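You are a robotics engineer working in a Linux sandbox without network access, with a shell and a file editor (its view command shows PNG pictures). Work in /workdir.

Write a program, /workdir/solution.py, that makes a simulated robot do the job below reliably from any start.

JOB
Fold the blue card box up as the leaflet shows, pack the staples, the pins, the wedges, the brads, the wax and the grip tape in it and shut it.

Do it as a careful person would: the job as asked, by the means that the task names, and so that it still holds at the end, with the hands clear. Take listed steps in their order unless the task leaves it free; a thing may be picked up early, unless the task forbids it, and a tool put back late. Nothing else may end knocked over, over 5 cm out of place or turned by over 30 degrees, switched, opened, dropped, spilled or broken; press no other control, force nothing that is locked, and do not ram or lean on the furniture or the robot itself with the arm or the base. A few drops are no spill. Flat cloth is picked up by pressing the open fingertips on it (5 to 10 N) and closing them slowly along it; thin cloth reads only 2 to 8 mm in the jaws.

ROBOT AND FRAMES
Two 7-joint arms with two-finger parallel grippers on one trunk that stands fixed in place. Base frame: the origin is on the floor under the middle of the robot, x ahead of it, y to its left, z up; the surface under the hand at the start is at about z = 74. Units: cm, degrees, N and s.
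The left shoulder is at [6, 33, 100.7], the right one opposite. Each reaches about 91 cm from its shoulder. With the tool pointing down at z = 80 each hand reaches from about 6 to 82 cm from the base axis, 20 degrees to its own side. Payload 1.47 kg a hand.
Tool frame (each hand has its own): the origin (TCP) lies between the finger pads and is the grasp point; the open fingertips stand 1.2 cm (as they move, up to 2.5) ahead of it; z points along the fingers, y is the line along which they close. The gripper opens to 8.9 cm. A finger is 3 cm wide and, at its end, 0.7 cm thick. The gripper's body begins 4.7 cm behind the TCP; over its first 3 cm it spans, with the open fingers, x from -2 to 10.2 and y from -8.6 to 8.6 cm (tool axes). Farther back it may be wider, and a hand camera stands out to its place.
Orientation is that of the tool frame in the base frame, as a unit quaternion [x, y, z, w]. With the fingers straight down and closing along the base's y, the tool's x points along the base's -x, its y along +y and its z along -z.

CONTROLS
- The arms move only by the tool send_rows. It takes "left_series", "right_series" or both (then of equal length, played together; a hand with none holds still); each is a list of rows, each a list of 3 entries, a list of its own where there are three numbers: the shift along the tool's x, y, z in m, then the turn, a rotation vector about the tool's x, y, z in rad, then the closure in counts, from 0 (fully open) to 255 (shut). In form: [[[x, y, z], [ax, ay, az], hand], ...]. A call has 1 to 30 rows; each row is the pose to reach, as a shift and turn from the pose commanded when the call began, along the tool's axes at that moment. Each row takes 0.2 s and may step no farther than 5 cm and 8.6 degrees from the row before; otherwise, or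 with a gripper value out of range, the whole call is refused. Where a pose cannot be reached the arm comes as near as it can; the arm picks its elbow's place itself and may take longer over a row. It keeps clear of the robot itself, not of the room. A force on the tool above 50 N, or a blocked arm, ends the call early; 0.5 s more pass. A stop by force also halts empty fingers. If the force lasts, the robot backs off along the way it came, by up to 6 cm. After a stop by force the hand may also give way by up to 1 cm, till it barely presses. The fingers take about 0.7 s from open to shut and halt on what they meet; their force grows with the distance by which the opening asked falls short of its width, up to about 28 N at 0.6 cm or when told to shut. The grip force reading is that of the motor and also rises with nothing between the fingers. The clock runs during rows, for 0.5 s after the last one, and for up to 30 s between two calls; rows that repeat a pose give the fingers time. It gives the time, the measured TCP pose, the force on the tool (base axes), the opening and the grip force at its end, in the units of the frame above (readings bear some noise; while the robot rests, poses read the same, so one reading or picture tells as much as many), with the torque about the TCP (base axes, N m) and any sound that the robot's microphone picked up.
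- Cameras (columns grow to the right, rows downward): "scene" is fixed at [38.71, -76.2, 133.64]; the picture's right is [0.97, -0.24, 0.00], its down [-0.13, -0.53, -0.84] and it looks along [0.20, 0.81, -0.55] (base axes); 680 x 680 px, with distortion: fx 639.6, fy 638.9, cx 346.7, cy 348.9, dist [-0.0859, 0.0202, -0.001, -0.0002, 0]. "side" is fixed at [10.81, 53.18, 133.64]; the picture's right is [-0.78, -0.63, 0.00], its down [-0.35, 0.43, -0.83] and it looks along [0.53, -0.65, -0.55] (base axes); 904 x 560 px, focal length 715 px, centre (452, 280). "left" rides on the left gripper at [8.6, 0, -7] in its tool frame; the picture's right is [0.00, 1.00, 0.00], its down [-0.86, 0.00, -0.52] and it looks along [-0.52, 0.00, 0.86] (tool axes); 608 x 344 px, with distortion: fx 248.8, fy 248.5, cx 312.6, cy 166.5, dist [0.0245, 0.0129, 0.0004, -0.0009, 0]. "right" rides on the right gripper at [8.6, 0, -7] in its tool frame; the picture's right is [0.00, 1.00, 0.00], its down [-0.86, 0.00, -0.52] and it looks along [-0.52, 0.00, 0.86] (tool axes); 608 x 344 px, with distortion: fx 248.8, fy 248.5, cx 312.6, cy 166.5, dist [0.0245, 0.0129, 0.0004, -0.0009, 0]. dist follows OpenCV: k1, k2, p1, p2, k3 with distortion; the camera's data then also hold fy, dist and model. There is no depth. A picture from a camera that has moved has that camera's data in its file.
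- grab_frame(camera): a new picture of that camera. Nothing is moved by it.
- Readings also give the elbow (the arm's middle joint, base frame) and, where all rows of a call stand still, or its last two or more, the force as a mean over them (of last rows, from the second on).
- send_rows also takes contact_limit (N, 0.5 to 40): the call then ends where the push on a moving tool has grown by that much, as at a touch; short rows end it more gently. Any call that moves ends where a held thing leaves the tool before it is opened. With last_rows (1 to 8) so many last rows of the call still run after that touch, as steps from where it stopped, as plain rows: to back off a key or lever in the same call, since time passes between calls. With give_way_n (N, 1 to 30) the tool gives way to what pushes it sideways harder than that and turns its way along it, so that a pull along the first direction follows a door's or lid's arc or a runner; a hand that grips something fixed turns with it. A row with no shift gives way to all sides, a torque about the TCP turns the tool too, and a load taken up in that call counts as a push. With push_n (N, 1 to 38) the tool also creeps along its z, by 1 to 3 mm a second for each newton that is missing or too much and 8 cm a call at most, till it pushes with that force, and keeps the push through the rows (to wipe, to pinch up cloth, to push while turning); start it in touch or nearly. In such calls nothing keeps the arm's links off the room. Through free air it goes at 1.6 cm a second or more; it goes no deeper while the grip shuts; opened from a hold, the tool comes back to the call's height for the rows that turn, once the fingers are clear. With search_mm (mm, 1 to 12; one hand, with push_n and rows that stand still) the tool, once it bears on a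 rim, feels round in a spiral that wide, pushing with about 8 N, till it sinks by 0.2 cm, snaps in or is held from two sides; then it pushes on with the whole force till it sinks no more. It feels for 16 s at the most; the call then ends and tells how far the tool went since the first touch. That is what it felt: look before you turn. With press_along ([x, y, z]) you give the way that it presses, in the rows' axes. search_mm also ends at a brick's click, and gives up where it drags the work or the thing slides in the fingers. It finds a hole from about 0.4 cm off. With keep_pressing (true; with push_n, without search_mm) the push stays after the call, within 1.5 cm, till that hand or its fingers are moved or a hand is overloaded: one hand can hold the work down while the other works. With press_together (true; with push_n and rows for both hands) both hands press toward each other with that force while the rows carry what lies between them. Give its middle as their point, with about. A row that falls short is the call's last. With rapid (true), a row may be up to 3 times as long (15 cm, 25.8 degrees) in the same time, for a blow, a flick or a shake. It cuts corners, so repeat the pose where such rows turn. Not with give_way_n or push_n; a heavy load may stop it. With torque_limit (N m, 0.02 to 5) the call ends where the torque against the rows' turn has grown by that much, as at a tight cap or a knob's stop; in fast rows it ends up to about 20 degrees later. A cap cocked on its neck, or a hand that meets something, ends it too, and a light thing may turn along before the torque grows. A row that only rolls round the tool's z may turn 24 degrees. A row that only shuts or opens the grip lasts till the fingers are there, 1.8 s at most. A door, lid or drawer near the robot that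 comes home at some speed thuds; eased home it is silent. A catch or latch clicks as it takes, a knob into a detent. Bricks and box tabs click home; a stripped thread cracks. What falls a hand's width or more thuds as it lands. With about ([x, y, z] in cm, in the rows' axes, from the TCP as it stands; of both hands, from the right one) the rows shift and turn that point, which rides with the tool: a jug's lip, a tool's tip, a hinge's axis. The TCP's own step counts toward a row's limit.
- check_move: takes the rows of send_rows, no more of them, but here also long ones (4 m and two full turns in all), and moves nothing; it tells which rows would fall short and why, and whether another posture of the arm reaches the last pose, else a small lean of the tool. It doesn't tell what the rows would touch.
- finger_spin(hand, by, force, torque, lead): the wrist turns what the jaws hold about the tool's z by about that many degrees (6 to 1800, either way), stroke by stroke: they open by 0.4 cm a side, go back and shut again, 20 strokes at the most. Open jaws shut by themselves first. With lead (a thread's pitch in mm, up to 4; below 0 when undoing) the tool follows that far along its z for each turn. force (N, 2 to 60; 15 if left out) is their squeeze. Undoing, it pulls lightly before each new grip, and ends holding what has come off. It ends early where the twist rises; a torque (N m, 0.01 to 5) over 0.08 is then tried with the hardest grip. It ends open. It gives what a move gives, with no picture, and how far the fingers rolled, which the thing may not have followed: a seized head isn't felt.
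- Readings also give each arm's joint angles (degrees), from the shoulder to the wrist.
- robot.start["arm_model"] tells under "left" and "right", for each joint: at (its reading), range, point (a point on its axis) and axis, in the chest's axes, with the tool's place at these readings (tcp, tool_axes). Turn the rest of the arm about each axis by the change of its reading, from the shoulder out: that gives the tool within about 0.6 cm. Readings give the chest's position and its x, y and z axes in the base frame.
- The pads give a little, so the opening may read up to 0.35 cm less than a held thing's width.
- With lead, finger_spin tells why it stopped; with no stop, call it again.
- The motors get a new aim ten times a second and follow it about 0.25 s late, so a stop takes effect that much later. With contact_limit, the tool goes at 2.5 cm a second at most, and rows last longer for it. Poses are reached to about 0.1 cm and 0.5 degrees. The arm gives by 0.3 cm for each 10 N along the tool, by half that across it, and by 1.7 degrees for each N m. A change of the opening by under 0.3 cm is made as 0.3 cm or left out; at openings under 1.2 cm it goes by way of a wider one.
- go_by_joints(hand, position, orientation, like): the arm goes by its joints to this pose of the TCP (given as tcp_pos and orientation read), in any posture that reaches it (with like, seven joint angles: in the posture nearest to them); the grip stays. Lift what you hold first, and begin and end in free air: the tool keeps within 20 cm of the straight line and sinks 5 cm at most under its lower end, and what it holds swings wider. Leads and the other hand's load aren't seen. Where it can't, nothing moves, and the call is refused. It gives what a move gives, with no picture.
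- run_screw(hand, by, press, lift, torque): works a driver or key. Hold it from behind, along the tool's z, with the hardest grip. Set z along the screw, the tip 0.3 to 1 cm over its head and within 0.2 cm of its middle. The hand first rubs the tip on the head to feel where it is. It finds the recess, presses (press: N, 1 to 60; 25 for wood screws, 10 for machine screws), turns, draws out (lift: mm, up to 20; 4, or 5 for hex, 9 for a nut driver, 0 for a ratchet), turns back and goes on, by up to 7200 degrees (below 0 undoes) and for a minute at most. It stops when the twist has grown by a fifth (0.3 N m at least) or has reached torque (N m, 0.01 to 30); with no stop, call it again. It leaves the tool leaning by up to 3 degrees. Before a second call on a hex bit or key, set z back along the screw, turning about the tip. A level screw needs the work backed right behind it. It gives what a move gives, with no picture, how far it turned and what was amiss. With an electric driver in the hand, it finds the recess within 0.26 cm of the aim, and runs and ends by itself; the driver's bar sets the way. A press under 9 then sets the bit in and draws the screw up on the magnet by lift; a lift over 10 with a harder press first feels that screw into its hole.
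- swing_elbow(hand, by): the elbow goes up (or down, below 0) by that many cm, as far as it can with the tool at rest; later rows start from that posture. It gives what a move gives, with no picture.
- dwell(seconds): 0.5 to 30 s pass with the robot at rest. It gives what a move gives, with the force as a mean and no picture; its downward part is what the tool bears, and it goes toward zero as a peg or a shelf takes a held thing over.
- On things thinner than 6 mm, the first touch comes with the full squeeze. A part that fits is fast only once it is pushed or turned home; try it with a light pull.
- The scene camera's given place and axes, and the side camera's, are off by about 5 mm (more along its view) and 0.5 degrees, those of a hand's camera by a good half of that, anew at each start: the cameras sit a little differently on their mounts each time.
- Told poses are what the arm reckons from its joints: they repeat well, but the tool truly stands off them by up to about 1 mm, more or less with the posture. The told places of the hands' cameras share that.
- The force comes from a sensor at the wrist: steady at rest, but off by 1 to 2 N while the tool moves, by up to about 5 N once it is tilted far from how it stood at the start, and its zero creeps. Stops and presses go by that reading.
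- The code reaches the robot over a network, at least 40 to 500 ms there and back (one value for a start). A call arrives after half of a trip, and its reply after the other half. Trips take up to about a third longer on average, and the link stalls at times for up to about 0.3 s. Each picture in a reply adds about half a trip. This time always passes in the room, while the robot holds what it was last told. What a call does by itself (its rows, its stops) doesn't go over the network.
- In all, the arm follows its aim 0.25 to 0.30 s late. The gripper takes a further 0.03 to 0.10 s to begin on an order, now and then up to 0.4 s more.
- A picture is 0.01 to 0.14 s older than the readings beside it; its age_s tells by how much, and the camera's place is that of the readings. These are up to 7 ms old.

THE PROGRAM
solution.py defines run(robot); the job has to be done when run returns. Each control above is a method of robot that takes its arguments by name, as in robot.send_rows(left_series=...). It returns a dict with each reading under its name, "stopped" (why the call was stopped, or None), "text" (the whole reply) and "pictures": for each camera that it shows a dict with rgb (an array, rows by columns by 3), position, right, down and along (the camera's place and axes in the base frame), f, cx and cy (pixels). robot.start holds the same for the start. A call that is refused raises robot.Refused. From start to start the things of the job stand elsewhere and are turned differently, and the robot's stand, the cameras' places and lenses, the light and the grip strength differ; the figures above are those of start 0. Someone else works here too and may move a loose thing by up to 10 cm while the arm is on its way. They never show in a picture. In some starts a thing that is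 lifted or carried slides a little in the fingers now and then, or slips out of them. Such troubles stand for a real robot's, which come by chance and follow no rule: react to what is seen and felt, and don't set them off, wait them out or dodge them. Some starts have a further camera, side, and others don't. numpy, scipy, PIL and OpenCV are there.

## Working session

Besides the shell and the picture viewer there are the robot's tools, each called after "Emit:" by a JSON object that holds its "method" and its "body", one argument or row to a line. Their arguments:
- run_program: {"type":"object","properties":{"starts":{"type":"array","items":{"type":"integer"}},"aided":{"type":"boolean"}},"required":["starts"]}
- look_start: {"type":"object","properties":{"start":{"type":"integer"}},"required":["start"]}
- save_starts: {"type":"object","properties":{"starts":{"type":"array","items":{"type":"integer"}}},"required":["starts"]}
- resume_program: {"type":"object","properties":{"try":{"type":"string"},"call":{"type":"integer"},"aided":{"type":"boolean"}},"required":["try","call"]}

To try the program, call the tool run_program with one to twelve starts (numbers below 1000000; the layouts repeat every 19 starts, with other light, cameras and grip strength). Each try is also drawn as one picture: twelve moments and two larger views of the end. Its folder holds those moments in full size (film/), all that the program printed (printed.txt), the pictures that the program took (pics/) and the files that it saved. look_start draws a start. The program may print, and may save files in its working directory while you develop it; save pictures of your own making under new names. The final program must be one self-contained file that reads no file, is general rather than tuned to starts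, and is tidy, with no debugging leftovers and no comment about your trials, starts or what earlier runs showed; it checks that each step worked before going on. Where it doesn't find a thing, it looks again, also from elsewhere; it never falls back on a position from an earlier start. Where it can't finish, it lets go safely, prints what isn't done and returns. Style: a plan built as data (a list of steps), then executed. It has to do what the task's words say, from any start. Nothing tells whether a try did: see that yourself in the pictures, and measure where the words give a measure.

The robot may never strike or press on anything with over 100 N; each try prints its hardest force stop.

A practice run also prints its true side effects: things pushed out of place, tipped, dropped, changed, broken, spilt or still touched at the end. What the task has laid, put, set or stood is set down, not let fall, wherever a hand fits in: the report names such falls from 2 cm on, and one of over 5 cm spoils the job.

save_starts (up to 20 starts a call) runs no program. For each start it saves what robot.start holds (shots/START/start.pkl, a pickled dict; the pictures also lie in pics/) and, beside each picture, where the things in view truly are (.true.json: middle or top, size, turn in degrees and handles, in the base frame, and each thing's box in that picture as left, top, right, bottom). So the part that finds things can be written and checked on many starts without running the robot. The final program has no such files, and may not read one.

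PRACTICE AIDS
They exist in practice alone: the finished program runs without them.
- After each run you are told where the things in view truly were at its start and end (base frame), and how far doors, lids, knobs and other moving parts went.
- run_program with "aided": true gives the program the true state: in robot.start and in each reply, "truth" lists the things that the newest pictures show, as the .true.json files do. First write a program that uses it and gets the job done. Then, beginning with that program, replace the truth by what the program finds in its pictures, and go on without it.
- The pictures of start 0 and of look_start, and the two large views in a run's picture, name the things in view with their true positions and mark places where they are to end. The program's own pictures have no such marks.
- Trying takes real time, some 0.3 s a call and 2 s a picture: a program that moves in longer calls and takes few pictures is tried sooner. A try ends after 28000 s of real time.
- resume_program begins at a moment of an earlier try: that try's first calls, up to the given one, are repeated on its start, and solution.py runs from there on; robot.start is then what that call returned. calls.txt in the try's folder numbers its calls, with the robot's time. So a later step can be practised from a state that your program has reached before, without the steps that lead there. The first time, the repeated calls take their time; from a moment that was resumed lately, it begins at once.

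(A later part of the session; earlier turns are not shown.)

Emit:
{"method": "resume_program", "body": {
  "try": "077_start85",
  "call": 167,
  "aided": true
}}

```text
start 85: the program ran to its end; ended at 421 s after 113 calls; force stops 0; side effects: none; picture: runs/078_start85/film.png
truly, at the start (base frame, cm): blue card box middle [41.1, 3.9, 74.1], turned -79.0 degrees; staples middle [41.7, 21.9, 74.9], turned -103.0 degrees; blue card box inside top [41.2, 4.0, 74.3], turned -79.0 degrees; pins middle [71.6, -20.4, 74.9], turned 24.0 degrees; wedges middle [57.3, 27.5, 74.9], turned 39.0 degrees; brads middle [45.1, -17.1, 74.9], turned -38.0 degrees; wax middle [33.9, -16.2, 74.9], turned 166.0 degrees; grip tape middle [32.0, 23.1, 74.9], turned -18.0 degrees; blue card box right back ear middle [52.3, -5.1, 74.1], turned to 0.0 degrees (shut 90.0, open 0.0); blue card box right side middle [43.2, -6.9, 74.1], turned to 0.0 degrees (shut 90.0, open 0.0); stop collar middle [50.5, -33.0, 74.6], turned -90.0 degrees; cap nut middle [59.0, -32.5, 75.0], turned -90.0 degrees; leather grip middle [42.5, -33.0, 74.9], turned -90.0 degrees; blue card box right lid wing middle [61.1, -2.3, 74.1], turned to 0.0 degrees (shut 90.0, open 0.0); blue card box right front ear middle [33.9, -8.7, 74.1], turned to -0.0 degrees (shut 90.0, open 0.0); rubber buffer middle [58.5, -39.5, 74.5], turned -90.0 degrees
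truly, at the end (base frame, cm): blue card box middle [41.9, 4.5, 74.2], turned -80.0 degrees; staples middle [47.9, 25.8, 74.9], turned -103.0 degrees; blue card box inside top [42.1, 4.5, 74.3], turned -80.0 degrees; pins middle [71.6, -20.4, 74.9], turned 24.0 degrees; wedges middle [57.3, 27.5, 74.9], turned 39.0 degrees; brads middle [45.1, -17.1, 74.9], turned -38.0 degrees; wax middle [33.9, -16.2, 74.9], turned 166.0 degrees; grip tape middle [32.0, 23.1, 74.9], turned -18.0 degrees; blue card box right side middle [43.5, -4.1, 76.6], turned to 88.9 degrees (shut 90.0, open 0.0); blue card box left side middle [40.3, 13.0, 76.6], turned to 88.9 degrees (shut 90.0, open 0.0); blue card box right back ear middle [52.6, -2.4, 76.6], turned to -0.8 degrees (shut 90.0, open 0.0); blue card box left back ear middle [49.4, 14.7, 76.6], turned to -0.5 degrees (shut 90.0, open 0.0); blue card box wall top middle [35.4, 3.3, 79.0], turned to 79.7 degrees (shut 90.0, open 0.0); blue card box inner wall middle [35.8, 3.3, 76.7], turned to 99.3 degrees (shut 90.0, open 0.0); blue card box front wall middle [35.1, 3.2, 76.6], turned to 89.5 degrees (shut 90.0, open 0.0); blue card box back wall middle [51.1, 6.2, 74.2], turned to -0.1 degrees (shut 90.0, open 0.0)
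truly, parts that move: blue card box right back ear turns from 90 (shut) to 0 (open) degrees: 0 at the start, -4.4 to 0.1 on the way, -0.8 at the end; blue card box right side turns from 90 (shut) to 0 (open) degrees: 0 at the start, 0 to 136.7 on the way, 88.9 at the end; blue card box right lid wing turns from 90 (shut) to 0 (open) degrees: 0 at the start, 0 to 0.1 on the way, 0.1 at the end; blue card box right front ear turns from 90 (shut) to 0 (open) degrees: -0 at the start, -4.5 to 152.4 on the way, 89.6 at the end; blue card box left back ear turns from 90 (shut) to 0 (open) degrees: 0 at the start, -10.4 to 0.1 on the way, -0.5 at the end; blue card box left side turns from 90 (shut) to 0 (open) degrees: 0 at the start, 0 to 139.5 on the way, 88.9 at the end; blue card box left front ear turns from 90 (shut) to 0 (open) degrees: -0 at the start, -10.4 to 152.6 on the way, 90 at the end; blue card box left lid wing turns from 90 (shut) to 0 (open) degrees: 0 at the start, 0 to 0.1 on the way, 0.1 at the end
r [-6.29 -5.92  6.25] d[0.16 0.05 0.39] F[-2. -1. 10.] w0.00 g22
      t15 fw=90 wt=59 iw=120 ls=88 rs=88 rfe=90 box [-0.1  0.   0.2] 0
    #243 fold_inner_wall:978 l [-6.65  4.66  1.51] d[-0.05  0.06 -0.19] F[ 1.  2. -0.] w0.91 g28 r [-6.24 -5.91  6.23] d[0.21 0.06 0.97] F[-7. -2. 24.] w0.00 g22
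      t16 fw=90 wt=60 iw=120 ls=88 rs=88 rfe=90 box [-0.1  0.   0.2] 0
    #247 fold_inner_wall:980 l [-6.63  4.64  1.48] d[-0.03  0.04  0.86] F[-6. 10. 22.] w0.91 g28 r [-6.22 -5.87  6.19] d[0.23 0.1  0.93] F[-5. -2. 22.] w0.00 g21
      t17 fw=90 wt=62 iw=117 ls=88 rs=88 rfe=90 box [0.  0.  0.1] 0
    #251 fold_inner_wall:980 l [-6.58  4.64  1.42] d[0.02 0.04 1.01] F[-7. 12. 27.] w0.91 g28 r [-6.17 -5.88  6.15] d[0.28 0.09 0.89] F[-4. -2. 21.] w0.00 g23
      t18 fw=90 wt=67 iw=113 ls=88 rs=88 rfe=90 box [0.  0.  0.1] 0
   heard[255] click, click
    #255 fold_inner_wall:981 l [-6.57  4.61  1.28] d[0.03 0.01 0.87] F[-4. 11. 23.] w0.91 g28 r [-6.08 -5.93  6.04] d[0.37 0.05 1.17] F[-5. -3. 27.] w0.00 g22
      t19 fw=90 wt=80 iw=101 ls=89 rs=89 rfe=90 box [0.  0.  0.2] 0
    #259 fold_inner_wall:981 l [-6.55  4.6   1.26] d[ 0.05 -0.    0.85] F[-3. 11. 23.] w0.91 g28 r [-6.05 -5.94  6.03] d[0.4  0.03 1.31] F[-6. -3. 31.] w0.00 g21
      t20 fw=90 wt=81 iw=100 ls=89 rs=89 rfe=90 box [0.  0.  0.1] 0
    #263 fold_inner_wall:987 l [-6.62  4.59  1.27] d[-0.02 -0.01  0.01] F[-0. -1.  2.] w0.91 g28 r [-6.36 -5.96  6.76] d[ 0.09  0.01 -0.1 ] F[ 0. -0.  0.] w0.00 g22
      t21 fw=90 wt=81 iw=99 ls=89 rs=89 rfe=90 box [ 0.  -0.1  0.2] 0
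    #267 fold_inner_wall:988 l [-6.63  4.62  1.23] d[-0.03  0.02 -0.02] F[-0.  0. -0.] w3.92 g0 r [-6.37 -5.95  6.75] d[ 0.08  0.02 -0.11] F[0. 0. 0.] w0.00 g23
      t22 fw=90 wt=80 iw=99 ls=89 rs=89 rfe=90 box [-0.1  0.   0.2] 0
    #271 fold_inner_wall:989 l [-6.63  4.61  1.23] d[-0.03  0.01 -0.02] F[-0. -0. -0.] w3.92 g0 r [ -3.97 -12.76  14.79] d[ 0.03  0.01 -0.07] F[0. 0. 0.] w0.00 g23
      t23 fw=90 wt=80 iw=99 ls=89 rs=89 rfe=90 box [-0.1  0.   0.2] 0
    #275 lift_off:759 l [-6.68  4.64 11.95] d[-0.08  0.04 -0.05] F[ 0. -0. -0.] w3.92 g0 r [ -3.95 -12.75  14.78] d[ 0.05  0.02 -0.08] F[0. 0. 0.] w0.00 g22
    #277 look:665 l [ 3.04 13.95 16.99] d[ 0.04 -0.05 -0.01] F[-0.  0. -0.] w0.00 g21 r [  3.07 -14.02  16.91] d[ 0.07 -0.02 -0.09] F[ 0. -0.  0.] w0.00 g23
  [280 t=421 v2] inner wall in: q=0.80 err(0.1,-0.2,1) at(42,4,11) fw=94/90 wt=84/80 iw=90/99 ls=86/89 lfe=87 rs=90/89 rfe=83
end: bw=-0 lid=0 wt=80
calls 280 sim 421 real 129
```

```bash
cd /workdir; grep -A1 "fold_inner_wall:972" runs/078_start85/log.txt | cut -c1-130; python3 - <<'E'
import cv2,numpy as np
ims=[cv2.imread(f'/workdir/runs/078_start85/t{k:03d}.jpg') for k in (3,4,5,6,7)]
cv2.imwrite('/tmp/m.png',np.vstack(ims))
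E
```

```text
    #182 fold_inner_wall:972 l [-5.29  4.59  5.39] d[-0.01 -0.01  0.11] F[-2.  1.  2.] w4.76 g0 r [ 5.24 -0.39  0.62] d[0.36 0.17 
      t2 fw=92 wt=15 iw=50 ls=81 lfe=100 rs=80 box [0.2 0.  0.1] 0
    #186 fold_inner_wall:972 l [-5.11  4.55  4.89] d[-0.   -0.05  0.2 ] F[-2.  0.  4.] w4.79 g0 r [ 5.21 -0.41  0.62] d[0.37 0.17 
      t3 fw=93 wt=19 iw=60 ls=81 lfe=107 rs=80 box [ 0.2 -0.   0.1] 0
    #190 fold_inner_wall:972 l [-4.96  4.55  4.43] d[ 0.09 -0.05  0.34] F[-1.  1.  6.] w4.83 g2 r [ 5.21 -0.42  0.62] d[0.37 0.16 
      t4 fw=93 wt=21 iw=71 ls=81 lfe=107 rs=80 box [ 0.2 -0.   0.1] 0
    #194 fold_inner_wall:972 l [-4.75  4.55  4.25] d[ 0.32 -0.05  0.68] F[ 0.  3. 13.] w4.97 g5 r [ 5.2  -0.41  0.62] d[0.37 0.16 
      t5 fw=92 wt=20 iw=74 ls=81 lfe=106 rs=81 box [ 0.2 -0.   0.1] 0
    #198 fold_inner_wall:972 l [-4.72  4.54  4.2 ] d[ 0.43 -0.06  1.11] F[ 2.  7. 21.] w4.72 g9 r [ 5.2  -0.41  0.62] d[0.37 0.16 
      t6 fw=92 wt=18 iw=80 ls=82 lfe=104 rs=81 box [ 0.2 -0.   0.1] 0
    #202 fold_inner_wall:972 l [-4.79  4.54  4.04] d[ 0.49 -0.06  1.38] F[-1. 10. 30.] w4.55 g12 r [ 5.2  -0.41  0.62] d[0.38 0.16
      t7 fw=92 wt=17 iw=86 ls=83 lfe=103 rs=83 box [ 0.2 -0.   0.1] 0
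--
    #207 fold_inner_wall:972 l [-5.48  4.66  2.21] d[0.07 0.06 0.1 ] F[3. 1. 3.] w3.39 g2 r [ 5.24 -0.42  0.63] d[0.42 0.15 1.04] 
      t8 fw=90 wt=20 iw=118 ls=85 lfe=90 rs=85 box [ 0.2 -0.   0.1] 0
    #211 fold_inner_wall:972 l [-5.58  4.62  2.04] d[0.32 0.02 0.23] F[6. 3. 5.] w2.76 g4 r [ 5.19 -0.4   0.63] d[0.42 0.16 1.04] 
      t9 fw=90 wt=25 iw=121 ls=86 lfe=90 rs=86 box [0.1 0.  0.1] 0
    #215 fold_inner_wall:972 l [-5.98  4.58  1.73] d[ 0.33 -0.02  0.  ] F[7. 1. 1.] w1.93 g3 r [ 5.17 -0.41  0.63] d[0.39 0.17 1.0
      t10 fw=90 wt=37 iw=124 ls=87 lfe=90 rs=87 box [ 0.1 -0.   0.1] 0
    #219 fold_inner_wall:972 l [-6.32  4.59  1.6 ] d[ 0.28 -0.01 -0.11] F[ 8. -1. -0.] w1.36 g6 r [ 5.18 -0.38  0.63] d[0.37 0.19 
      t11 fw=90 wt=50 iw=123 ls=87 lfe=90 rs=87 box [ 0.1 -0.   0.2] 0
```

View /tmp/m.png

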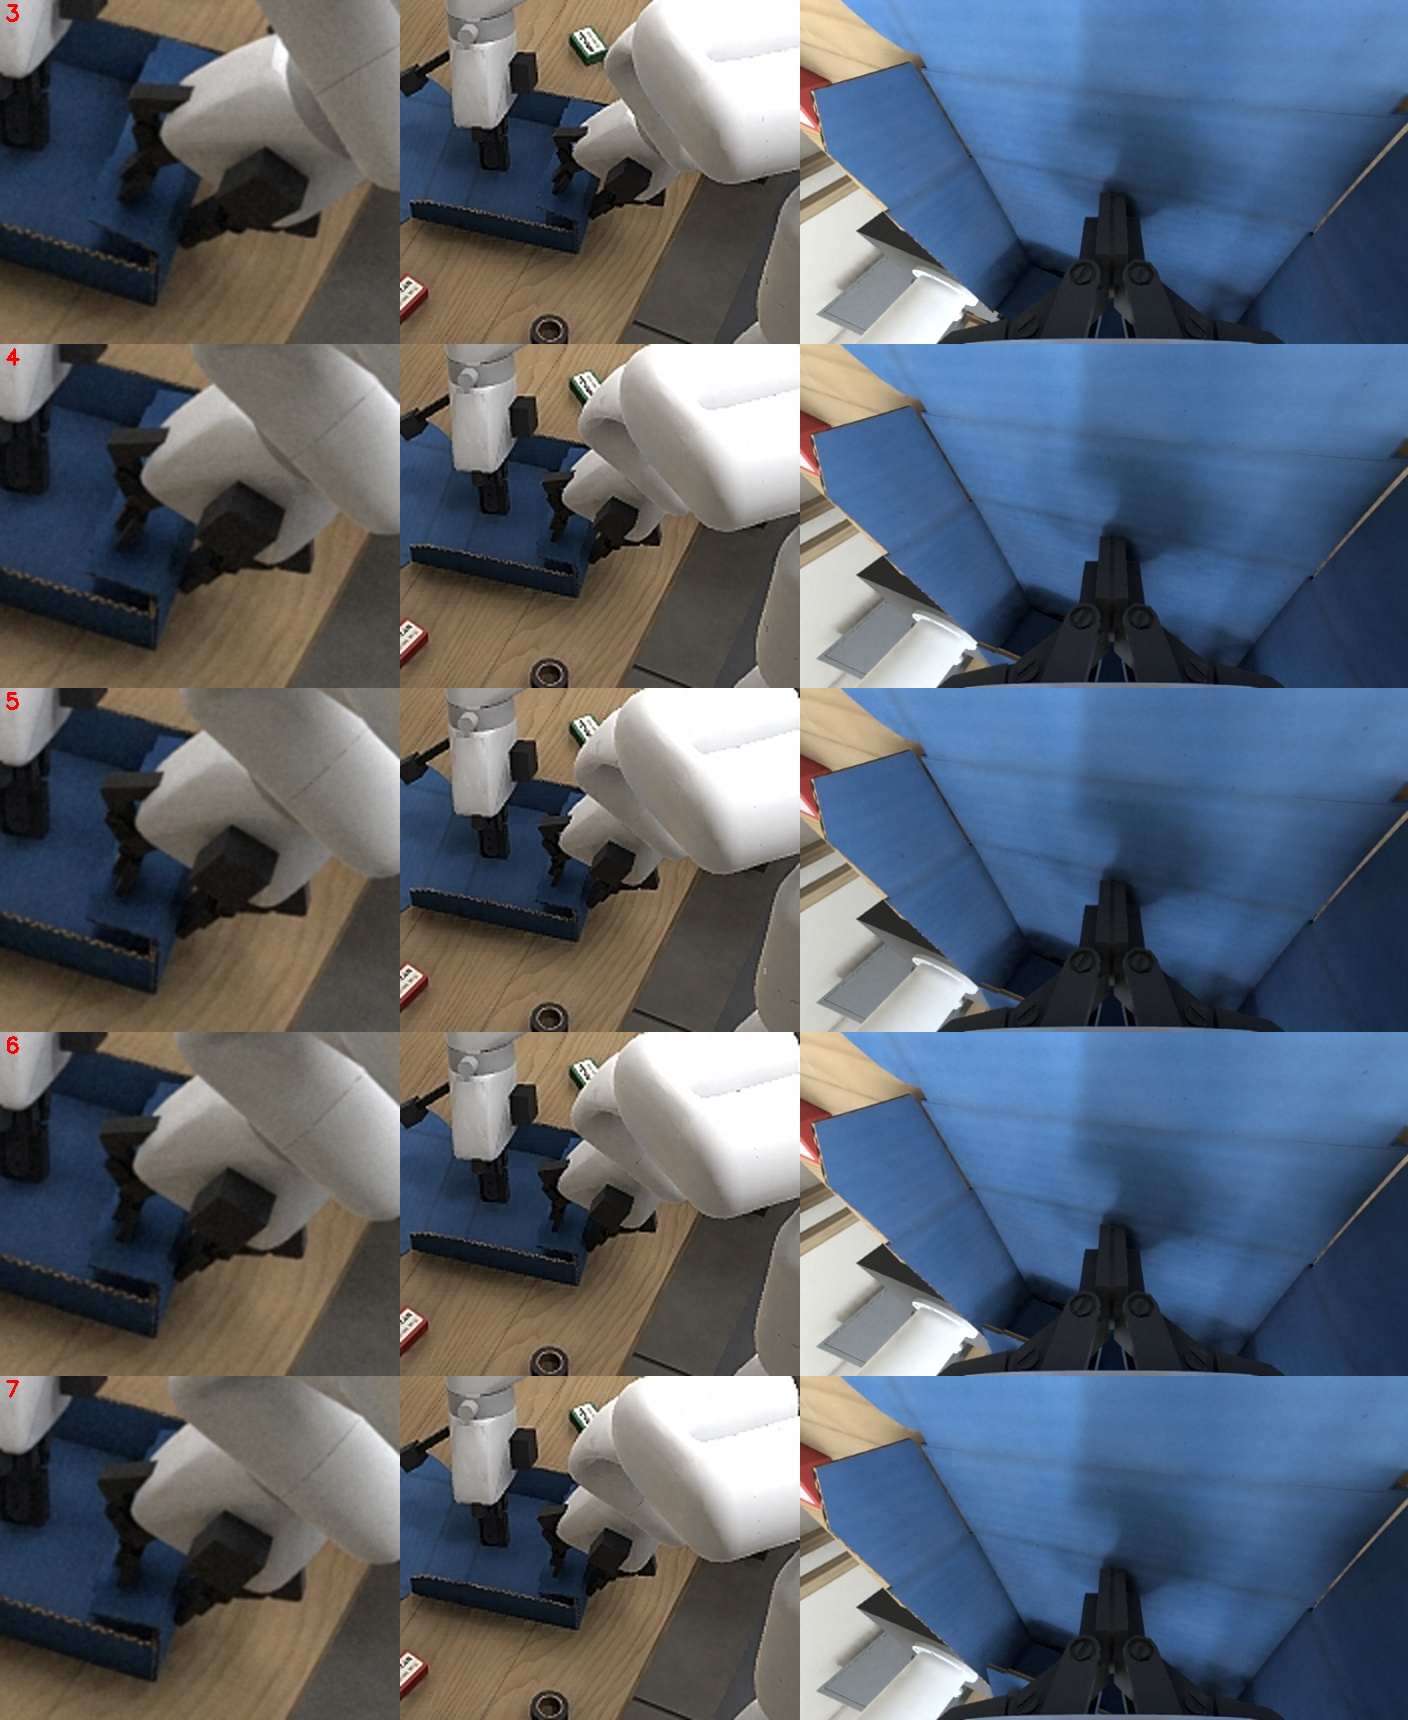

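```bash
cd /workdir; wc -l src/*.py; cat dev/b; ls runs | tail -30
```

```text
   69 src/a_base.py
  214 src/b_rig.py
  225 src/c_card.py
   97 src/d_things.py
  212 src/e_job.py
  317 src/f_fold.py
  313 src/g_pack.py
 1447 total
#!/bin/bash
# usage: dev/b "verbose=1, stop=5"   (dev build)   |   dev/b final
cd /workdir
if [ "$1" = final ]; then cat src/[a-z]_*.py > solution.py; else echo "CFG.update($1)" > dev/cfg.py; cat src/[a-z]_*.py dev/wrap.py > solution.py; fi
python3 -m py_compile solution.py
072_start69
072_start70
073_start57
073_start58
073_start73
073_start74
073_start75
073_start76
073_start77
073_start78
073_start79
073_start80
073_start81
073_start82
074_start60
075_start73
076_start73
077_start74
077_start75
077_start83
077_start84
077_start85
077_start86
077_start87
077_start88
077_start89
077_start90
077_start91
077_start92
078_start85
```

```bash
cd /workdir; cat src/e_job.py src/f_fold.py
```

```text
# ---------------------------------------------------------------------------- looking and holding

def watching(side, out=14, u=3, w=17):
    """Where a hand waits, with its camera on the box."""
    return Key([u, out * side, w], lean(OUT[side], dv=12 * side))


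def raised(key, w):
    return key._replace(at=[*key.at[:2], w])


def on_front_wall(side, w, width, tilt=0):
    """Fingers astride the front wall; `tilt` tips the box up about that wall's foot."""
    c, s = cos_sin(tilt)
    return Key([-7.05 + 0.45 * c - w * s, 3.5 * side, 0.45 * s + w * c], lean(OUT[side], du=-tilt), width)


def on_lid_edge(side, width, angle=90):
    """Fingers astride the top of the lid, which stands at this angle to the table."""
    swing = rot(Y, 90 - angle)
    return Key([6.9, 0, 0.15] + swing @ [0, 4.8 * side, 16.25], swing @ lean(OUT[side], dv=30 * side), width)


class Job:
    """What the steps share: the arms, what has been seen and what is being held."""

    def __init__(self, robot):
        self.robot, self.arms, self.card = robot, Arms(robot), Card()
        self.things = {name: [] for name in THINGS}  # Sightings, the likeliest first.
        self.packed = {}  # Where each packed thing lies on the box's floor.
        self.surroundings = {}  # For a thing, a close view of it and the clutter in that.
        self.blocked = {name: [] for name in THINGS}  # Grasps at which the fingers did not get down.
        self.lid_hand = None  # The hand that holds the lid upright.
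        self.way_back = []  # The keys that set a carried thing down again.
        self.first_yaw = 0  # How the blank lay.

    def view(self, camera):
        view = View(self.robot.grab_frame(camera=camera)['pictures'][camera], camera)
        view.remount(self.card.mounts[camera])
        return view

    def views(self, sides=NAME):
        return [self.view(camera) for camera in (*(NAME[side] for side in sides), 'scene')]

    def settle(self):
        """Lays the arms' frame on the box as last seen, and tells how far that moved it."""
        state, arms = self.card.state, self.arms
        corner = arms.origin + arms.axes @ (10 * X)
        before, arms.origin, arms.axes = arms.origin, np.array([state['x'], state['y'], TABLE]), rot(Z, state['yaw'])
        return max(np.linalg.norm(arms.origin - before), np.linalg.norm(arms.origin + arms.axes @ (10 * X) - corner))

    def look(self, likely):
        """Stands the free hands back and measures the box; the creases in `likely` may have any angle."""
        card, free = self.card, [side for side in NAME if side != self.lid_hand]
        for attempt in range(4):
            back = 3 * (attempt // 2)
            posts = {side: watching(side, 14 + back, -4 if self.lid_hand else 3, 17 + 2 * back) for side in free}
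            self.arms.travel({side: [post._replace(turn=self.arms.key(side).turn), post] for side, post in posts.items()}, rest=2)
            for side, post in posts.items():
                if self.arms.wound(side):
                    aloft = post._replace(at=self.arms.local(np.array([42, 26 * side, TABLE + 38])))
                    self.arms.travel({side: aloft})
                    self.robot.swing_elbow(hand=NAME[side], by=30)
                    self.arms.unwind(side, aloft)
                    self.arms.travel({side: post}, rest=2)
            views, before = self.views(free), dict(card.state)
            for span in (0, 13):
                card.state = {**before, **likely}
                if span:
                    card.search(views, span, 40)
                card.fit(views, [name for name in card.loose() if name not in likely])
                card.state.update({crease: before[crease] for crease in likely})
                card.scan(views, likely)
                if card.fit(views, card.loose()) > 0.55:
                    if self.lid_hand or self.settle() < 2.5:
                        return views
                    break
            else:
                card.state = before
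        raise Failed('the box cannot be made out')

    def check(self, folds):
        """Makes sure that creases were last seen between the least and most angles that `folds` gives."""
        for crease, (_, least, most) in folds.items():
            if not least <= self.card.state[crease] <= most:
                raise Failed(f'the {crease} is at {self.card.state[crease]:.0f} degrees')

    def glance(self, sides=NAME):
        """Makes sure from where the hands are that the box is still where they are going."""
        before = dict(self.card.state)
        views = self.views(sides)
        clear = self.card.fit(views) > 0.22
        moved = max(abs(self.card.state[name] - before[name]) / limit for name, limit in (('x', 0.5), ('y', 0.5), ('yaw', 2)))
        self.card.state = before
        if moved > 1 or not clear:
            raise Failed('the box has been moved')
        return views

    def approach(self, keys):
        """Brings the hands over the box one by one, and down to keys just short of it."""
        for side, key in keys.items():
            self.arms.unwind(side, raised(key, 14))
        if self.arms.move(keys, step=2, rest=3, contact_limit=8):
            raise Failed('something is in the way')
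        self.glance()

    def hold_down(self, side, force):
        """Presses the box on the table, and returns a function that lets the frame follow that hand."""
        arms = self.arms
        if not arms.press(side, force, 3.2):
            raise Failed('the box is not under the hand')
        offset = arms.origin - arms.pose(side)[0]

        def follow():
            arms.origin = np.array([*(arms.pose(side)[0] + offset)[:2], TABLE])
        return follow

    def peel(self, side, way, edge, angle, follow):
        """Lifts a flat flap by friction: a fingertip pushes that way against its edge and swings up with it.

        `edge` gives the finger's key for an angle and a distance from the crease.
        """
        arms, free = self.arms, self.arms.force(side)
        if not arms.press(side, 4, 1.15):
            # The table ends here, so the finger keeps level with it by itself.
            arms.shift(side, 0.38 * Z, rest=2)
        if not arms.press(side, 16, 2.6, way):
            raise Failed('the edge of the card is not felt')
        follow()
        crease = edge(0, 0)
        radius = (crease.at - arms.key(side, crease.finger).at) @ way
        arms.move({side: [edge(turned, radius + turned / 300) for turned in range(5, angle + 1, 5)]}, rest=2)
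        if np.linalg.norm(arms.force(side) - free) < 4:
            raise Failed('the card has slipped off the finger')

    def push(self, side, keys):
        """Bends card along these keys, which should not take much force."""
        if self.arms.move({side: keys}, step=0.5, rest=3, contact_limit=18):
            raise Failed('the card does not give')

    def pinch(self, side, key, thickness):
        """Closes the fingers on card of this thickness."""
        self.arms.move({side: key}, step=1.5)
        if abs(self.arms.grip(side, 0) - thickness) > 0.25 + 0.1 * thickness:
            raise Failed('the fingers have not closed on the card')

    def lift_off(self, *sides):
        """Opens what is shut on card and takes the hands straight up."""
        for side in filter(self.arms.pinching, sides):
            self.arms.grip(side, 4, rest=3)
        keys = {side: self.arms.key(side) for side in sides}
        self.arms.move({side: [raised(key, key.at[2] + 2), raised(key, max(12, key.at[2] + 2))]
                        for side, key in keys.items()}, step=2)

    def set_back(self, side):
        """Sets down what a hand carries, where it came from."""
        arms = self.arms
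        if side in arms.load:
            width, (*way, down) = arms.load[side], self.way_back
            arms.move({side: [raised(arms.key(side), way[0].at[2]), *way]}, step=2)
            arms.move({side: down}, step=0.4, rest=1, contact_limit=5)
            arms.load = {}
            arms.grip(side, width + 0.6)

    def lower_lid(self, side):
        """Let go of upright, the lid would spring back and shove the light tray away."""
        if side == self.lid_hand:
            self.lid_hand = None
            self.card.state.update({'back wall': 43, 'lid': 0})
            if self.arms.pinching(side) and np.linalg.norm(self.arms.key(side).at - on_lid_edge(side, 0).at) < 1:
                self.arms.move({side: [on_lid_edge(side, 0, angle) for angle in range(85, 54, -5)]})

    def draw_out(self, side):
        """Opens a hand that is shut on card, and draws it out of the work along its fingers."""
        arms = self.arms
        if arms.pinching(side):
            arms.grip(side, 4, rest=3)
        key = arms.key(side)
        if key.at[2] < 11 or abs(key.at[1]) < 13 and key.at[2] < 18.5:
            key = key._replace(at=key.at - 7 * key.turn[:, 2])
            arms.move({side: [key, raised(key, max(key.at[2], 19))]}, step=1.5)

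    def let_go(self):
        """Frees both hands as far as that can be done; the one that keeps the box in place goes last."""
        arms = self.arms
        first, last = sorted(NAME, key=lambda side: (arms.pinching(side), side == self.lid_hand and arms.tip(-side)[2] > 3,
                                                     -arms.tip(side)[2]))
        for side in (first, last, first):
            for action in (self.set_back, self.lower_lid, self.draw_out):
                try:
                    action(side)
                except (Failed, self.robot.Refused) as trouble:
                    print(f'Trouble in letting go: {trouble}')

    def note_things(self, views):
        """Adds what the hands' pictures show of the things; far and older sightings are trusted less."""
        seen = [(view, sightings(view)) for view in views if view.camera != 'scene']
        for name, older in self.things.items():
            places = [place._replace(doubt=max(place.doubt, 0.85)) for place in older]
            places += [place._replace(doubt=place.doubt + np.linalg.norm(place.at - view.eye) / 200)
                       for view, found in seen for place in found[name] if np.linalg.norm(place.at - self.arms.origin) < 50]
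            kept = self.things[name] = []
            for place in sorted(places, key=lambda place: place.doubt):
                if all(np.linalg.norm(place.at - better.at) > 3 for better in kept):
                    kept.append(place)

    def room(self, points):
        """How far these points on the table are from the nearest of the things."""
        places = [self.arms.local(found[0].at)[:2] for found in self.things.values() if found]
        return min((np.linalg.norm(place - point) - 2.5 for place in places for point in points), default=99)


# ---------------------------------------------------------------------------- folding

def find_blank(job):
    """Finds the flat blank and the things, and learns from it how the cameras sit on their mounts."""
    arms, card = job.arms, job.card
    sets = [[View(picture, camera) for camera, picture in job.robot.start['pictures'].items() if camera in card.mounts]]
    for side in sorted(NAME, key=lambda side: side * arms.tip(side)[1]):
        arms.unwind(side, Key([-3, 24 * side, 28], FAR))
    for u, v in ((1, 0), (-8, 10), (6, -10)):
        arms.travel({side: Key([u, v + 14 * side, 30], lean(FAR, du=-31)) for side in NAME}, rest=2)
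        sets.append(job.views())
        card.search(sets[-1], 20, 60)
        if card.fit(sets[-1]) > 0.25:
            break
    else:
        raise Failed('the blank is not to be seen')
    job.settle()
    for keys in ({side: Key([0, 15 * side, 19], lean(FAR, du=-25)) for side in NAME}, {side: watching(side) for side in NAME}):
        arms.travel(keys, rest=2)
        sets.append(job.views())
    card.search(sets[-1], 13, 40)
    card.fit(sets[-1])
    now, still = dict(card.state), []
    for views in sets:
        if card.fit(views) > 0.25 and math.hypot(card.state['x'] - now['x'], card.state['y'] - now['y']) < 1.5:
            still += views
        card.state = dict(now)
    if min(card.fit(still, calibrate=True) for _ in range(2)) < 0.5:
        raise Failed('the blank cannot be made out')
    job.settle()
    job.first_yaw = card.state['yaw']
    job.note_things(still)


def fold_side(job, s):
    """One hand holds the floor down; the other peels the side up by its edge, then bends it far over."""
    arms, upright, slanted = job.arms, lean(FAR, dv=6 * s), lean(FAR, dv=30 * s)
    u = max(np.arange(-4, 4.1, 0.5), key=lambda u: min(1, job.room([(u - 1.5, 15 * s), (u + 1.5, 15 * s), (u, 16 * s)])) - 0.01 * abs(u))
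    flat = job.card.state[f'{NAME[s]} side'] < 10

    def finger(v, w, turn=slanted):
        return Key([u, v * s, w], turn, 5, -s)

    def edge(angle, radius):
        c, si = cos_sin(angle)
        return finger(8.65 + radius * c, 0.05 + radius * si, upright)

    def face(angle):
        c, si = cos_sin(angle)
        return finger(8.65 + 3.5 * c + 0.15 * si, 0.2 + 3.5 * si - 0.15 * c)

    job.approach({s: finger(13.9, 0.8, upright if flat else slanted), -s: Key([u, s, 1.5], lean(FAR, dv=-35 * s))})
    free = arms.force(s)
    follow = job.hold_down(-s, 28)
    if flat:
        job.peel(s, -s * Y, edge, 45, follow)
        arms.move({s: [edge(40, 5), edge(25, 5.5)]}, step=0.6, rest=1)
        follow()
    job.push(s, [finger(14, 0.45), finger(12.6, 0.7), finger(11.3, 1.6), *map(face, range(50, 136, 5))])
    # The ears now come down on the flat card; pushed much harder, they would be bent backward.
    for angle in range(140, 155, 2):
        arms.move({s: face(angle)}, rest=3)
        if np.linalg.norm(arms.force(s) - free) > 7:
            break
    job.robot.dwell(seconds=15)
    arms.move({s: [*map(face, (120, 100, 80, 60)), finger(13, 4), finger(13, 8)]})
    job.lift_off(s, -s)


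def fold_ear(job, s, end):
    """Pushes the ear at the front (-1) or back (1) end round and pinches it against its side."""
    arms = job.arms
    gap = 3.05 if end < 0 else 2.35

    def fingers(u, inner, outer, w=1.1):
        return Key([end * u, inner * s, w], FAR, outer - inner, s)

    if end < 0:
        job.approach({s: fingers(12.4, 12.8, 14.3, 2.3), -s: Key([9.3, -3 * s, 1.3], FAR, 6)})
        job.hold_down(-s, 14)
    else:
        job.approach({s: fingers(12.4, 12.8, 14.3, 2.3), -s: on_front_wall(-s, 6.5, 4)})
        job.pinch(-s, on_front_wall(-s, 1.5, 4), 0.95)
    arms.move({s: [fingers(12.4, 9.9, 11.5, 2.2), fingers(11.9, 7.5, 11, 2.1), fingers(10.3, 5.9, 10.5), fingers(8.1, 4.8, 10.5),
                   fingers(6.5, 4.7, 10.3), fingers(5, 4.7, 9.2), fingers(2.2, 4.9, 8.9)]}, step=0.6, rest=1)
    arms.move({s: fingers(2.2, 8.85 - gap, 8.85)}, step=0.5, rest=8)
    arms.move({s: [fingers(3, 4.5, 10), fingers(4.5, 2, 10), fingers(4.5, 2, 10, 3)]}, step=0.7)
    job.lift_off(s)
    arms.travel({s: raised(fingers(4.5, 12, 14), 14)})
    job.lift_off(-s)


def across(side, u, w, slant, width, finger, out=0):
    """The near (-1) or the far (1) finger of a hand that closes along u and leans toward the robot."""
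    return Key([u, out * side, w], lean(OUT[-side], du=-slant), width, -finger * side)


def floor_holder(side):
    return Key([5, 0.5 * side, 1.7], lean(FAR, du=12, dv=20 * side))


def wall_folder(job):
    return job.arms.share_out(lambda side: across(side, -15, 7, 45, 4, 1), floor_holder)


def fold_front_wall(job):
    """Curls the inner wall up by its edge, which lets a finger under it to push the wall up."""
    arms, s = job.arms, wall_folder(job)

    def edge(angle, radius):
        c, si = cos_sin(angle)
        return across(s, -11.75 - radius * c, 0.05 + radius * si, 6, 7, -1)

    def under(u, w):
        return across(s, u, w, 35, 5, -1)

    def face(angle, radius=3.6):
        c, si = cos_sin(angle)
        return under(-6.9 - radius * c - 0.15 * si, 0.15 + radius * si - 0.15 * c)

    flat = sum(job.card.state[crease] for crease in ('front wall', 'wall top', 'inner wall')) < 10
    job.approach({s: raised(edge(0, 5.7), 0.8) if flat else under(-17.8, 0.8), -s: floor_holder(-s)})
    follow = job.hold_down(-s, 28)
    if flat:
        job.peel(s, X, edge, 75, follow)
        arms.move({s: [edge(62, 5.2), edge(45, 5.6), edge(28, 6.2)]}, step=0.6, rest=1)
        follow()
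    job.push(s, [under(-17.8, 0.5), under(-12.3, 0.5), under(-11.5, 0.9), face(25, 4.2), face(40, 3.8), *map(face, range(55, 96, 10))])
    arms.move({s: [face(70), face(45), under(-12, 2.5), under(-15, 4), under(-16, 10)]})
    job.lift_off(s, -s)


def fold_inner_wall(job):
    """Rolls the inner wall over the ears and holds it upright while the other hand presses its tabs home."""
    arms, s = job.arms, wall_folder(job)

    def finger(u, w, slant=45, width=5.4):
        return across(s, u, w, slant, width, 1, 4.6)

    def rolled(angle):
        """The far finger is on the inner wall at this angle to the table, and the near one backs the front wall."""
        (c, si), slant = cos_sin(angle), np.interp(angle, (-85, -55, 0, 45), (0, 18, 25, 45))
        return finger(-6.3 + 3.4 * c, 5.1 + 3.4 * si, slant, (0.9 + 3.4 * c) / cos_sin(slant)[0])

    def presser(u, v, w):
        return Key([u, -v * s, w], lean(OUT[-s], dv=-35 * s), 0, 0, 1.5)

    job.approach({s: finger(-15, 6.3), -s: floor_holder(-s)})
    follow = job.hold_down(-s, 20)
    job.push(s, [finger(-11, 6.3), finger(-8, 6.8), finger(-5.8, 7.3)])
    for angles in ((45, 30, 15, 0), (-15, -30, -45), (-60, -75, -85)):
        follow()
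        arms.move({s: [*map(rolled, angles)]}, step=0.4, rest=2)
    arms.move({s: across(s, -6.6, 1.7, 0, 1.2, 0, 4.6)}, rest=2)
    arms.grip(s, 0)
    job.lift_off(-s)
    arms.travel({-s: [presser(2, 8, 11), presser(-6.45, 8, 9), presser(-6.45, 7.2, 6)]}, rest=3)
    arms.sounds = ''
    if not arms.press(-s, 26, 2.5):
        raise Failed('the front wall is not under the fingers')
    arms.press(s, 28, 1.3)
    arms.press(-s, 10, 0.8)
    if 'click' not in arms.sounds:
        arms.grip(s, 1.3)
        arms.move({s: raised(arms.key(s), 2.3)}, rest=2)
        arms.grip(s, 0)
        arms.press(s, 36, 1.9)
    arms.move({-s: presser(-6.45, 7.2, 6), s: raised(arms.key(s), arms.tip(s)[2])}, step=0.5, rest=1)
    arms.grip(s, 4)
    arms.travel({-s: presser(-4, 14, 14)})
    job.lift_off(s)


def seat_tabs(job):
    """Presses on the double front wall over each tab; they rise a little in their slots whenever it is handled."""
    arms = job.arms
    s = max(NAME, key=lambda side: arms.ease(side, Key([-7.5, 0, 5], FAR)))
    job.approach({s: Key([-7.5, 4.6, 6.5], FAR)})
    for v in (4.6, -4.6):
        arms.move({s: [raised(arms.key(s), 6.5), Key([-7.5, v, 6.5], FAR), Key([-7.5, v, 5.6], FAR)]}, step=1.5, rest=3)
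        if not arms.press(s, 25, 2.2):
            raise Failed('the front wall is not under the fingers')
    job.lift_off(s)


def behind_lid(angle, up, v, behind, tilt=0):
    """A point behind the straight back wall and lid at this angle to the table, `up` cm from their crease."""
    (c, s), (ct, st) = cos_sin(angle), cos_sin(tilt)
    return np.array([-7.05 + 13.95 * ct - 0.15 * st + (up + 4.8) * c + behind * s, v,
                     13.95 * st + 0.15 * ct + (up + 4.8) * s - behind * c])


def turn_box(job, sides, angle):
    """Turns the box on the spot, with the hands that hold it."""
    keys = {side: job.arms.key(side) for side in sides}
    turns = [rot(Z, part) for part in np.linspace(0, angle, 16)]
    job.arms.move({side: [key._replace(at=turn @ key.at, turn=turn @ key.turn) for turn in turns]
                   for side, key in keys.items()}, step=3, rest=2)
    job.card.state['yaw'] += angle
    job.settle()


def raise_lid(job, s):
    """The other hand tips the box up by its front, so that hand s gets under the lid and swings it up."""
    arms, state = job.arms, job.card.state
    rest, tilt = state['back wall'], 18 if state['back wall'] < 18 else 0
    v = s * (6.2 + 3.95 * max(0, cos_sin(state[f'{NAME[s]} wing'])[0]))

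    def finger(angle, behind, slant, width, tilt=0, v=v):
        return Key(behind_lid(angle, 6.5, v, behind, tilt), lean(OUT[s], dv=slant * s), width, s, -1.5)

    job.approach({-s: on_front_wall(-s, 6.5, 4)})
    job.pinch(-s, on_front_wall(-s, 1.5, 4), 0.95)
    start = finger(rest + tilt, 3.3, 40, 7, tilt)
    arms.travel({-s: [on_front_wall(-s, 1.5, 0, t) for t in np.linspace(0, tilt, 7)],
                 s: [watching(s, 17), start._replace(at=[start.at[0], 17 * s, 14])]})
    arms.move({s: [start._replace(at=start.at + [0, 4.5 * s, 0]), start]}, rest=1)
    shares = np.linspace(0, 1, 12)
    arms.move({-s: [on_front_wall(-s, 1.5, 0, tilt * (1 - t)) for t in shares],
               s: [finger(50 * t + (rest + tilt) * (1 - t), 2.5 - 1.3 * t, 40 + 10 * t, 7, tilt * (1 - t)) for t in shares]}, step=3, rest=1)
    arms.move({s: [finger(50 + 47 * t, 1.2 - 1.05 * t, 50, 7 - 2.2 * t) for t in shares]}, rest=8)
    arms.move({s: [Key([7, v - 0.65 * s, 14.5], lean(OUT[s], dv=40 * s), 4.8, s, -1.5),
                   Key([7, 7.5 * s, 17], lean(OUT[s], dv=30 * s), 4.8, s, -1.5),
                   Key([7, 4.8 * s, 16.4], lean(OUT[s], dv=30 * s), 4.8, s)]}, rest=1)
    arms.move({s: on_lid_edge(s, 0)._replace(finger=s)}, step=0.3, rest=6)
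    job.pinch(s, on_lid_edge(s, 0), 0.4)
    job.lid_hand = s
    job.card.state.update({'back wall': 82, 'lid': 8, 'tuck': 0})
    if abs(state['yaw']) > 12:
        # Both arms can work on the lid only while it roughly faces the robot.
        turn_box(job, NAME, math.copysign(5, state['yaw']) - state['yaw'])
    job.lift_off(-s)


def leave_lid(job, s):
    job.arms.grip(s, 4, rest=3)
    job.arms.move({s: [on_lid_edge(s, 4)._replace(at=at) for at in ([6.9, 9 * s, 23.5], [6.9, 15 * s, 22])]}, step=2)


def hold_lid(job, s):
    """Sees to it that hand s is the one that holds the lid upright."""
    if job.lid_hand is None:
        raise_lid(job, s)
    elif job.lid_hand != s:
        job.arms.travel({s: [on_lid_edge(s, 4)._replace(at=at) for at in ([6.9, 15 * s, 22], [6.9, 9 * s, 23.5])]})
        job.pinch(s, on_lid_edge(s, 4), 0.4)
        job.lid_hand = s
        leave_lid(job, -s)


def fold_back_wall(job):
    raise_lid(job, job.arms.share_out(lambda side: Key([18, 10 * side, 2], lean(OUT[side], dv=40 * side)),
                                      lambda side: on_front_wall(side, 1.5, 0, 18), RIGHT))


def fold_wing(job, s):
    """Sweeps a wing in and pinches it against the lid, which the other hand holds."""
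    arms = job.arms
    hold_lid(job, -s)
    turn = lean(OUT[s], dv=60 * s)

    def finger(u, v, width, w=12.45):
        return Key([u, v * s, w], turn, width, -s, -1.5)

    def swept(angle):
        c, si = cos_sin(angle)
        radius, behind = np.interp(angle, (80, 110), (3, 3.5)), 0.7 * abs(c) - 0.45
        return finger(6.9 - radius * si + behind * c, 8.15 + radius * c + behind * si, 0)

    arms.unwind(s, finger(0, 18, 0, 18))
    arms.travel({s: [finger(4, 16, 0, 17.5), finger(10, 15, 0), finger(10, 11.15, 0)]})
    arms.move({s: [*map(swept, range(0, 136, 9))]}, step=0.5, rest=2)
    arms.move({s: [*map(swept, (110, 90, 70)), finger(4, 11.5, 0), finger(4.1, 11.5, 3.6)]}, rest=3)
    arms.move({s: [finger(4.1, 7.5, 3.6), finger(4.2, 6.5, 3.1), finger(4.4, 4.3, 2.7), finger(5.55, 4.3, 1.5)]}, step=0.4, rest=8)
    arms.move({s: [finger(3.5, 4.3, 4), finger(1.5, 5.5, 6.5)]}, step=0.6, rest=1)
    arms.move({s: finger(1.5, 14, 6.5, 16.5)}, step=2)


def fold_tuck(job):
    """Takes the tuck in the fingers and turns it over while the lid sinks back."""
    arms = job.arms
    # A wing that has sprung partly out again shows only once the lid leans back.
    for side in [side for side in NAME if not job.lid_hand and job.card.state[f'{NAME[side]} wing'] < 78]:
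        fold_wing(job, side)
        job.look({f'{NAME[side]} wing': 91})

    def on_tuck(angle, fold, width=0, out=1.5, finger=0, side=None):
        swing, side = rot(Y, 90 - angle - fold), side or s
        return Key(behind_lid(angle, 12.75, 0, 0) + swing @ [0, 3.5 * side, out], swing @ lean(OUT[side], dv=30 * side), width, finger)

    s = arms.share_out(lambda side: on_tuck(36, 105, side=side), lambda side: on_front_wall(side, 1.5, 0), job.lid_hand)
    hold_lid(job, s)
    arms.travel({-s: [on_front_wall(-s, 16, 4)._replace(at=[-6.6, -10 * s, 16]), on_front_wall(-s, 7, 4)]})
    job.pinch(-s, on_front_wall(-s, 1.5, 4), 0.95)
    arms.move({s: [on_lid_edge(s, 1.8)._replace(finger=s), on_tuck(90, 0, 1.8, finger=s)]}, step=0.5, rest=1)
    arms.move({s: on_tuck(90, 0)}, step=0.4, rest=4)
    job.pinch(s, on_tuck(90, 0), 0.4)
    arms.move({s: [on_tuck(90 - 54 * t, 105 * t) for t in np.linspace(0, 1, 16)]}, rest=2)
    arms.move({s: [on_tuck(36 + 10 * t, 105 - 45 * t) for t in np.linspace(0, 1, 6)]}, rest=1)
    arms.grip(s, 4, rest=3)
    job.lid_hand = None
    away = on_tuck(46, 60, 4, 7)
    arms.move({s: [away, away._replace(at=[12, 17 * s, 22])]}, step=1.5)
    job.lift_off(-s)


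def turn_back(job):
    """Turns the box back to how it lay, so that its lid hangs over none of the things."""
    angle = job.first_yaw - job.card.state['yaw']
    if abs(angle) > 5:
        s = max(NAME, key=lambda side: job.arms.ease(side, on_front_wall(side, 1.5, 0)))
        job.approach({s: on_front_wall(s, 6.5, 4)})
        job.pinch(s, on_front_wall(s, 1.5, 4), 0.95)
        turn_box(job, [s], angle)
        job.lift_off(s)
```

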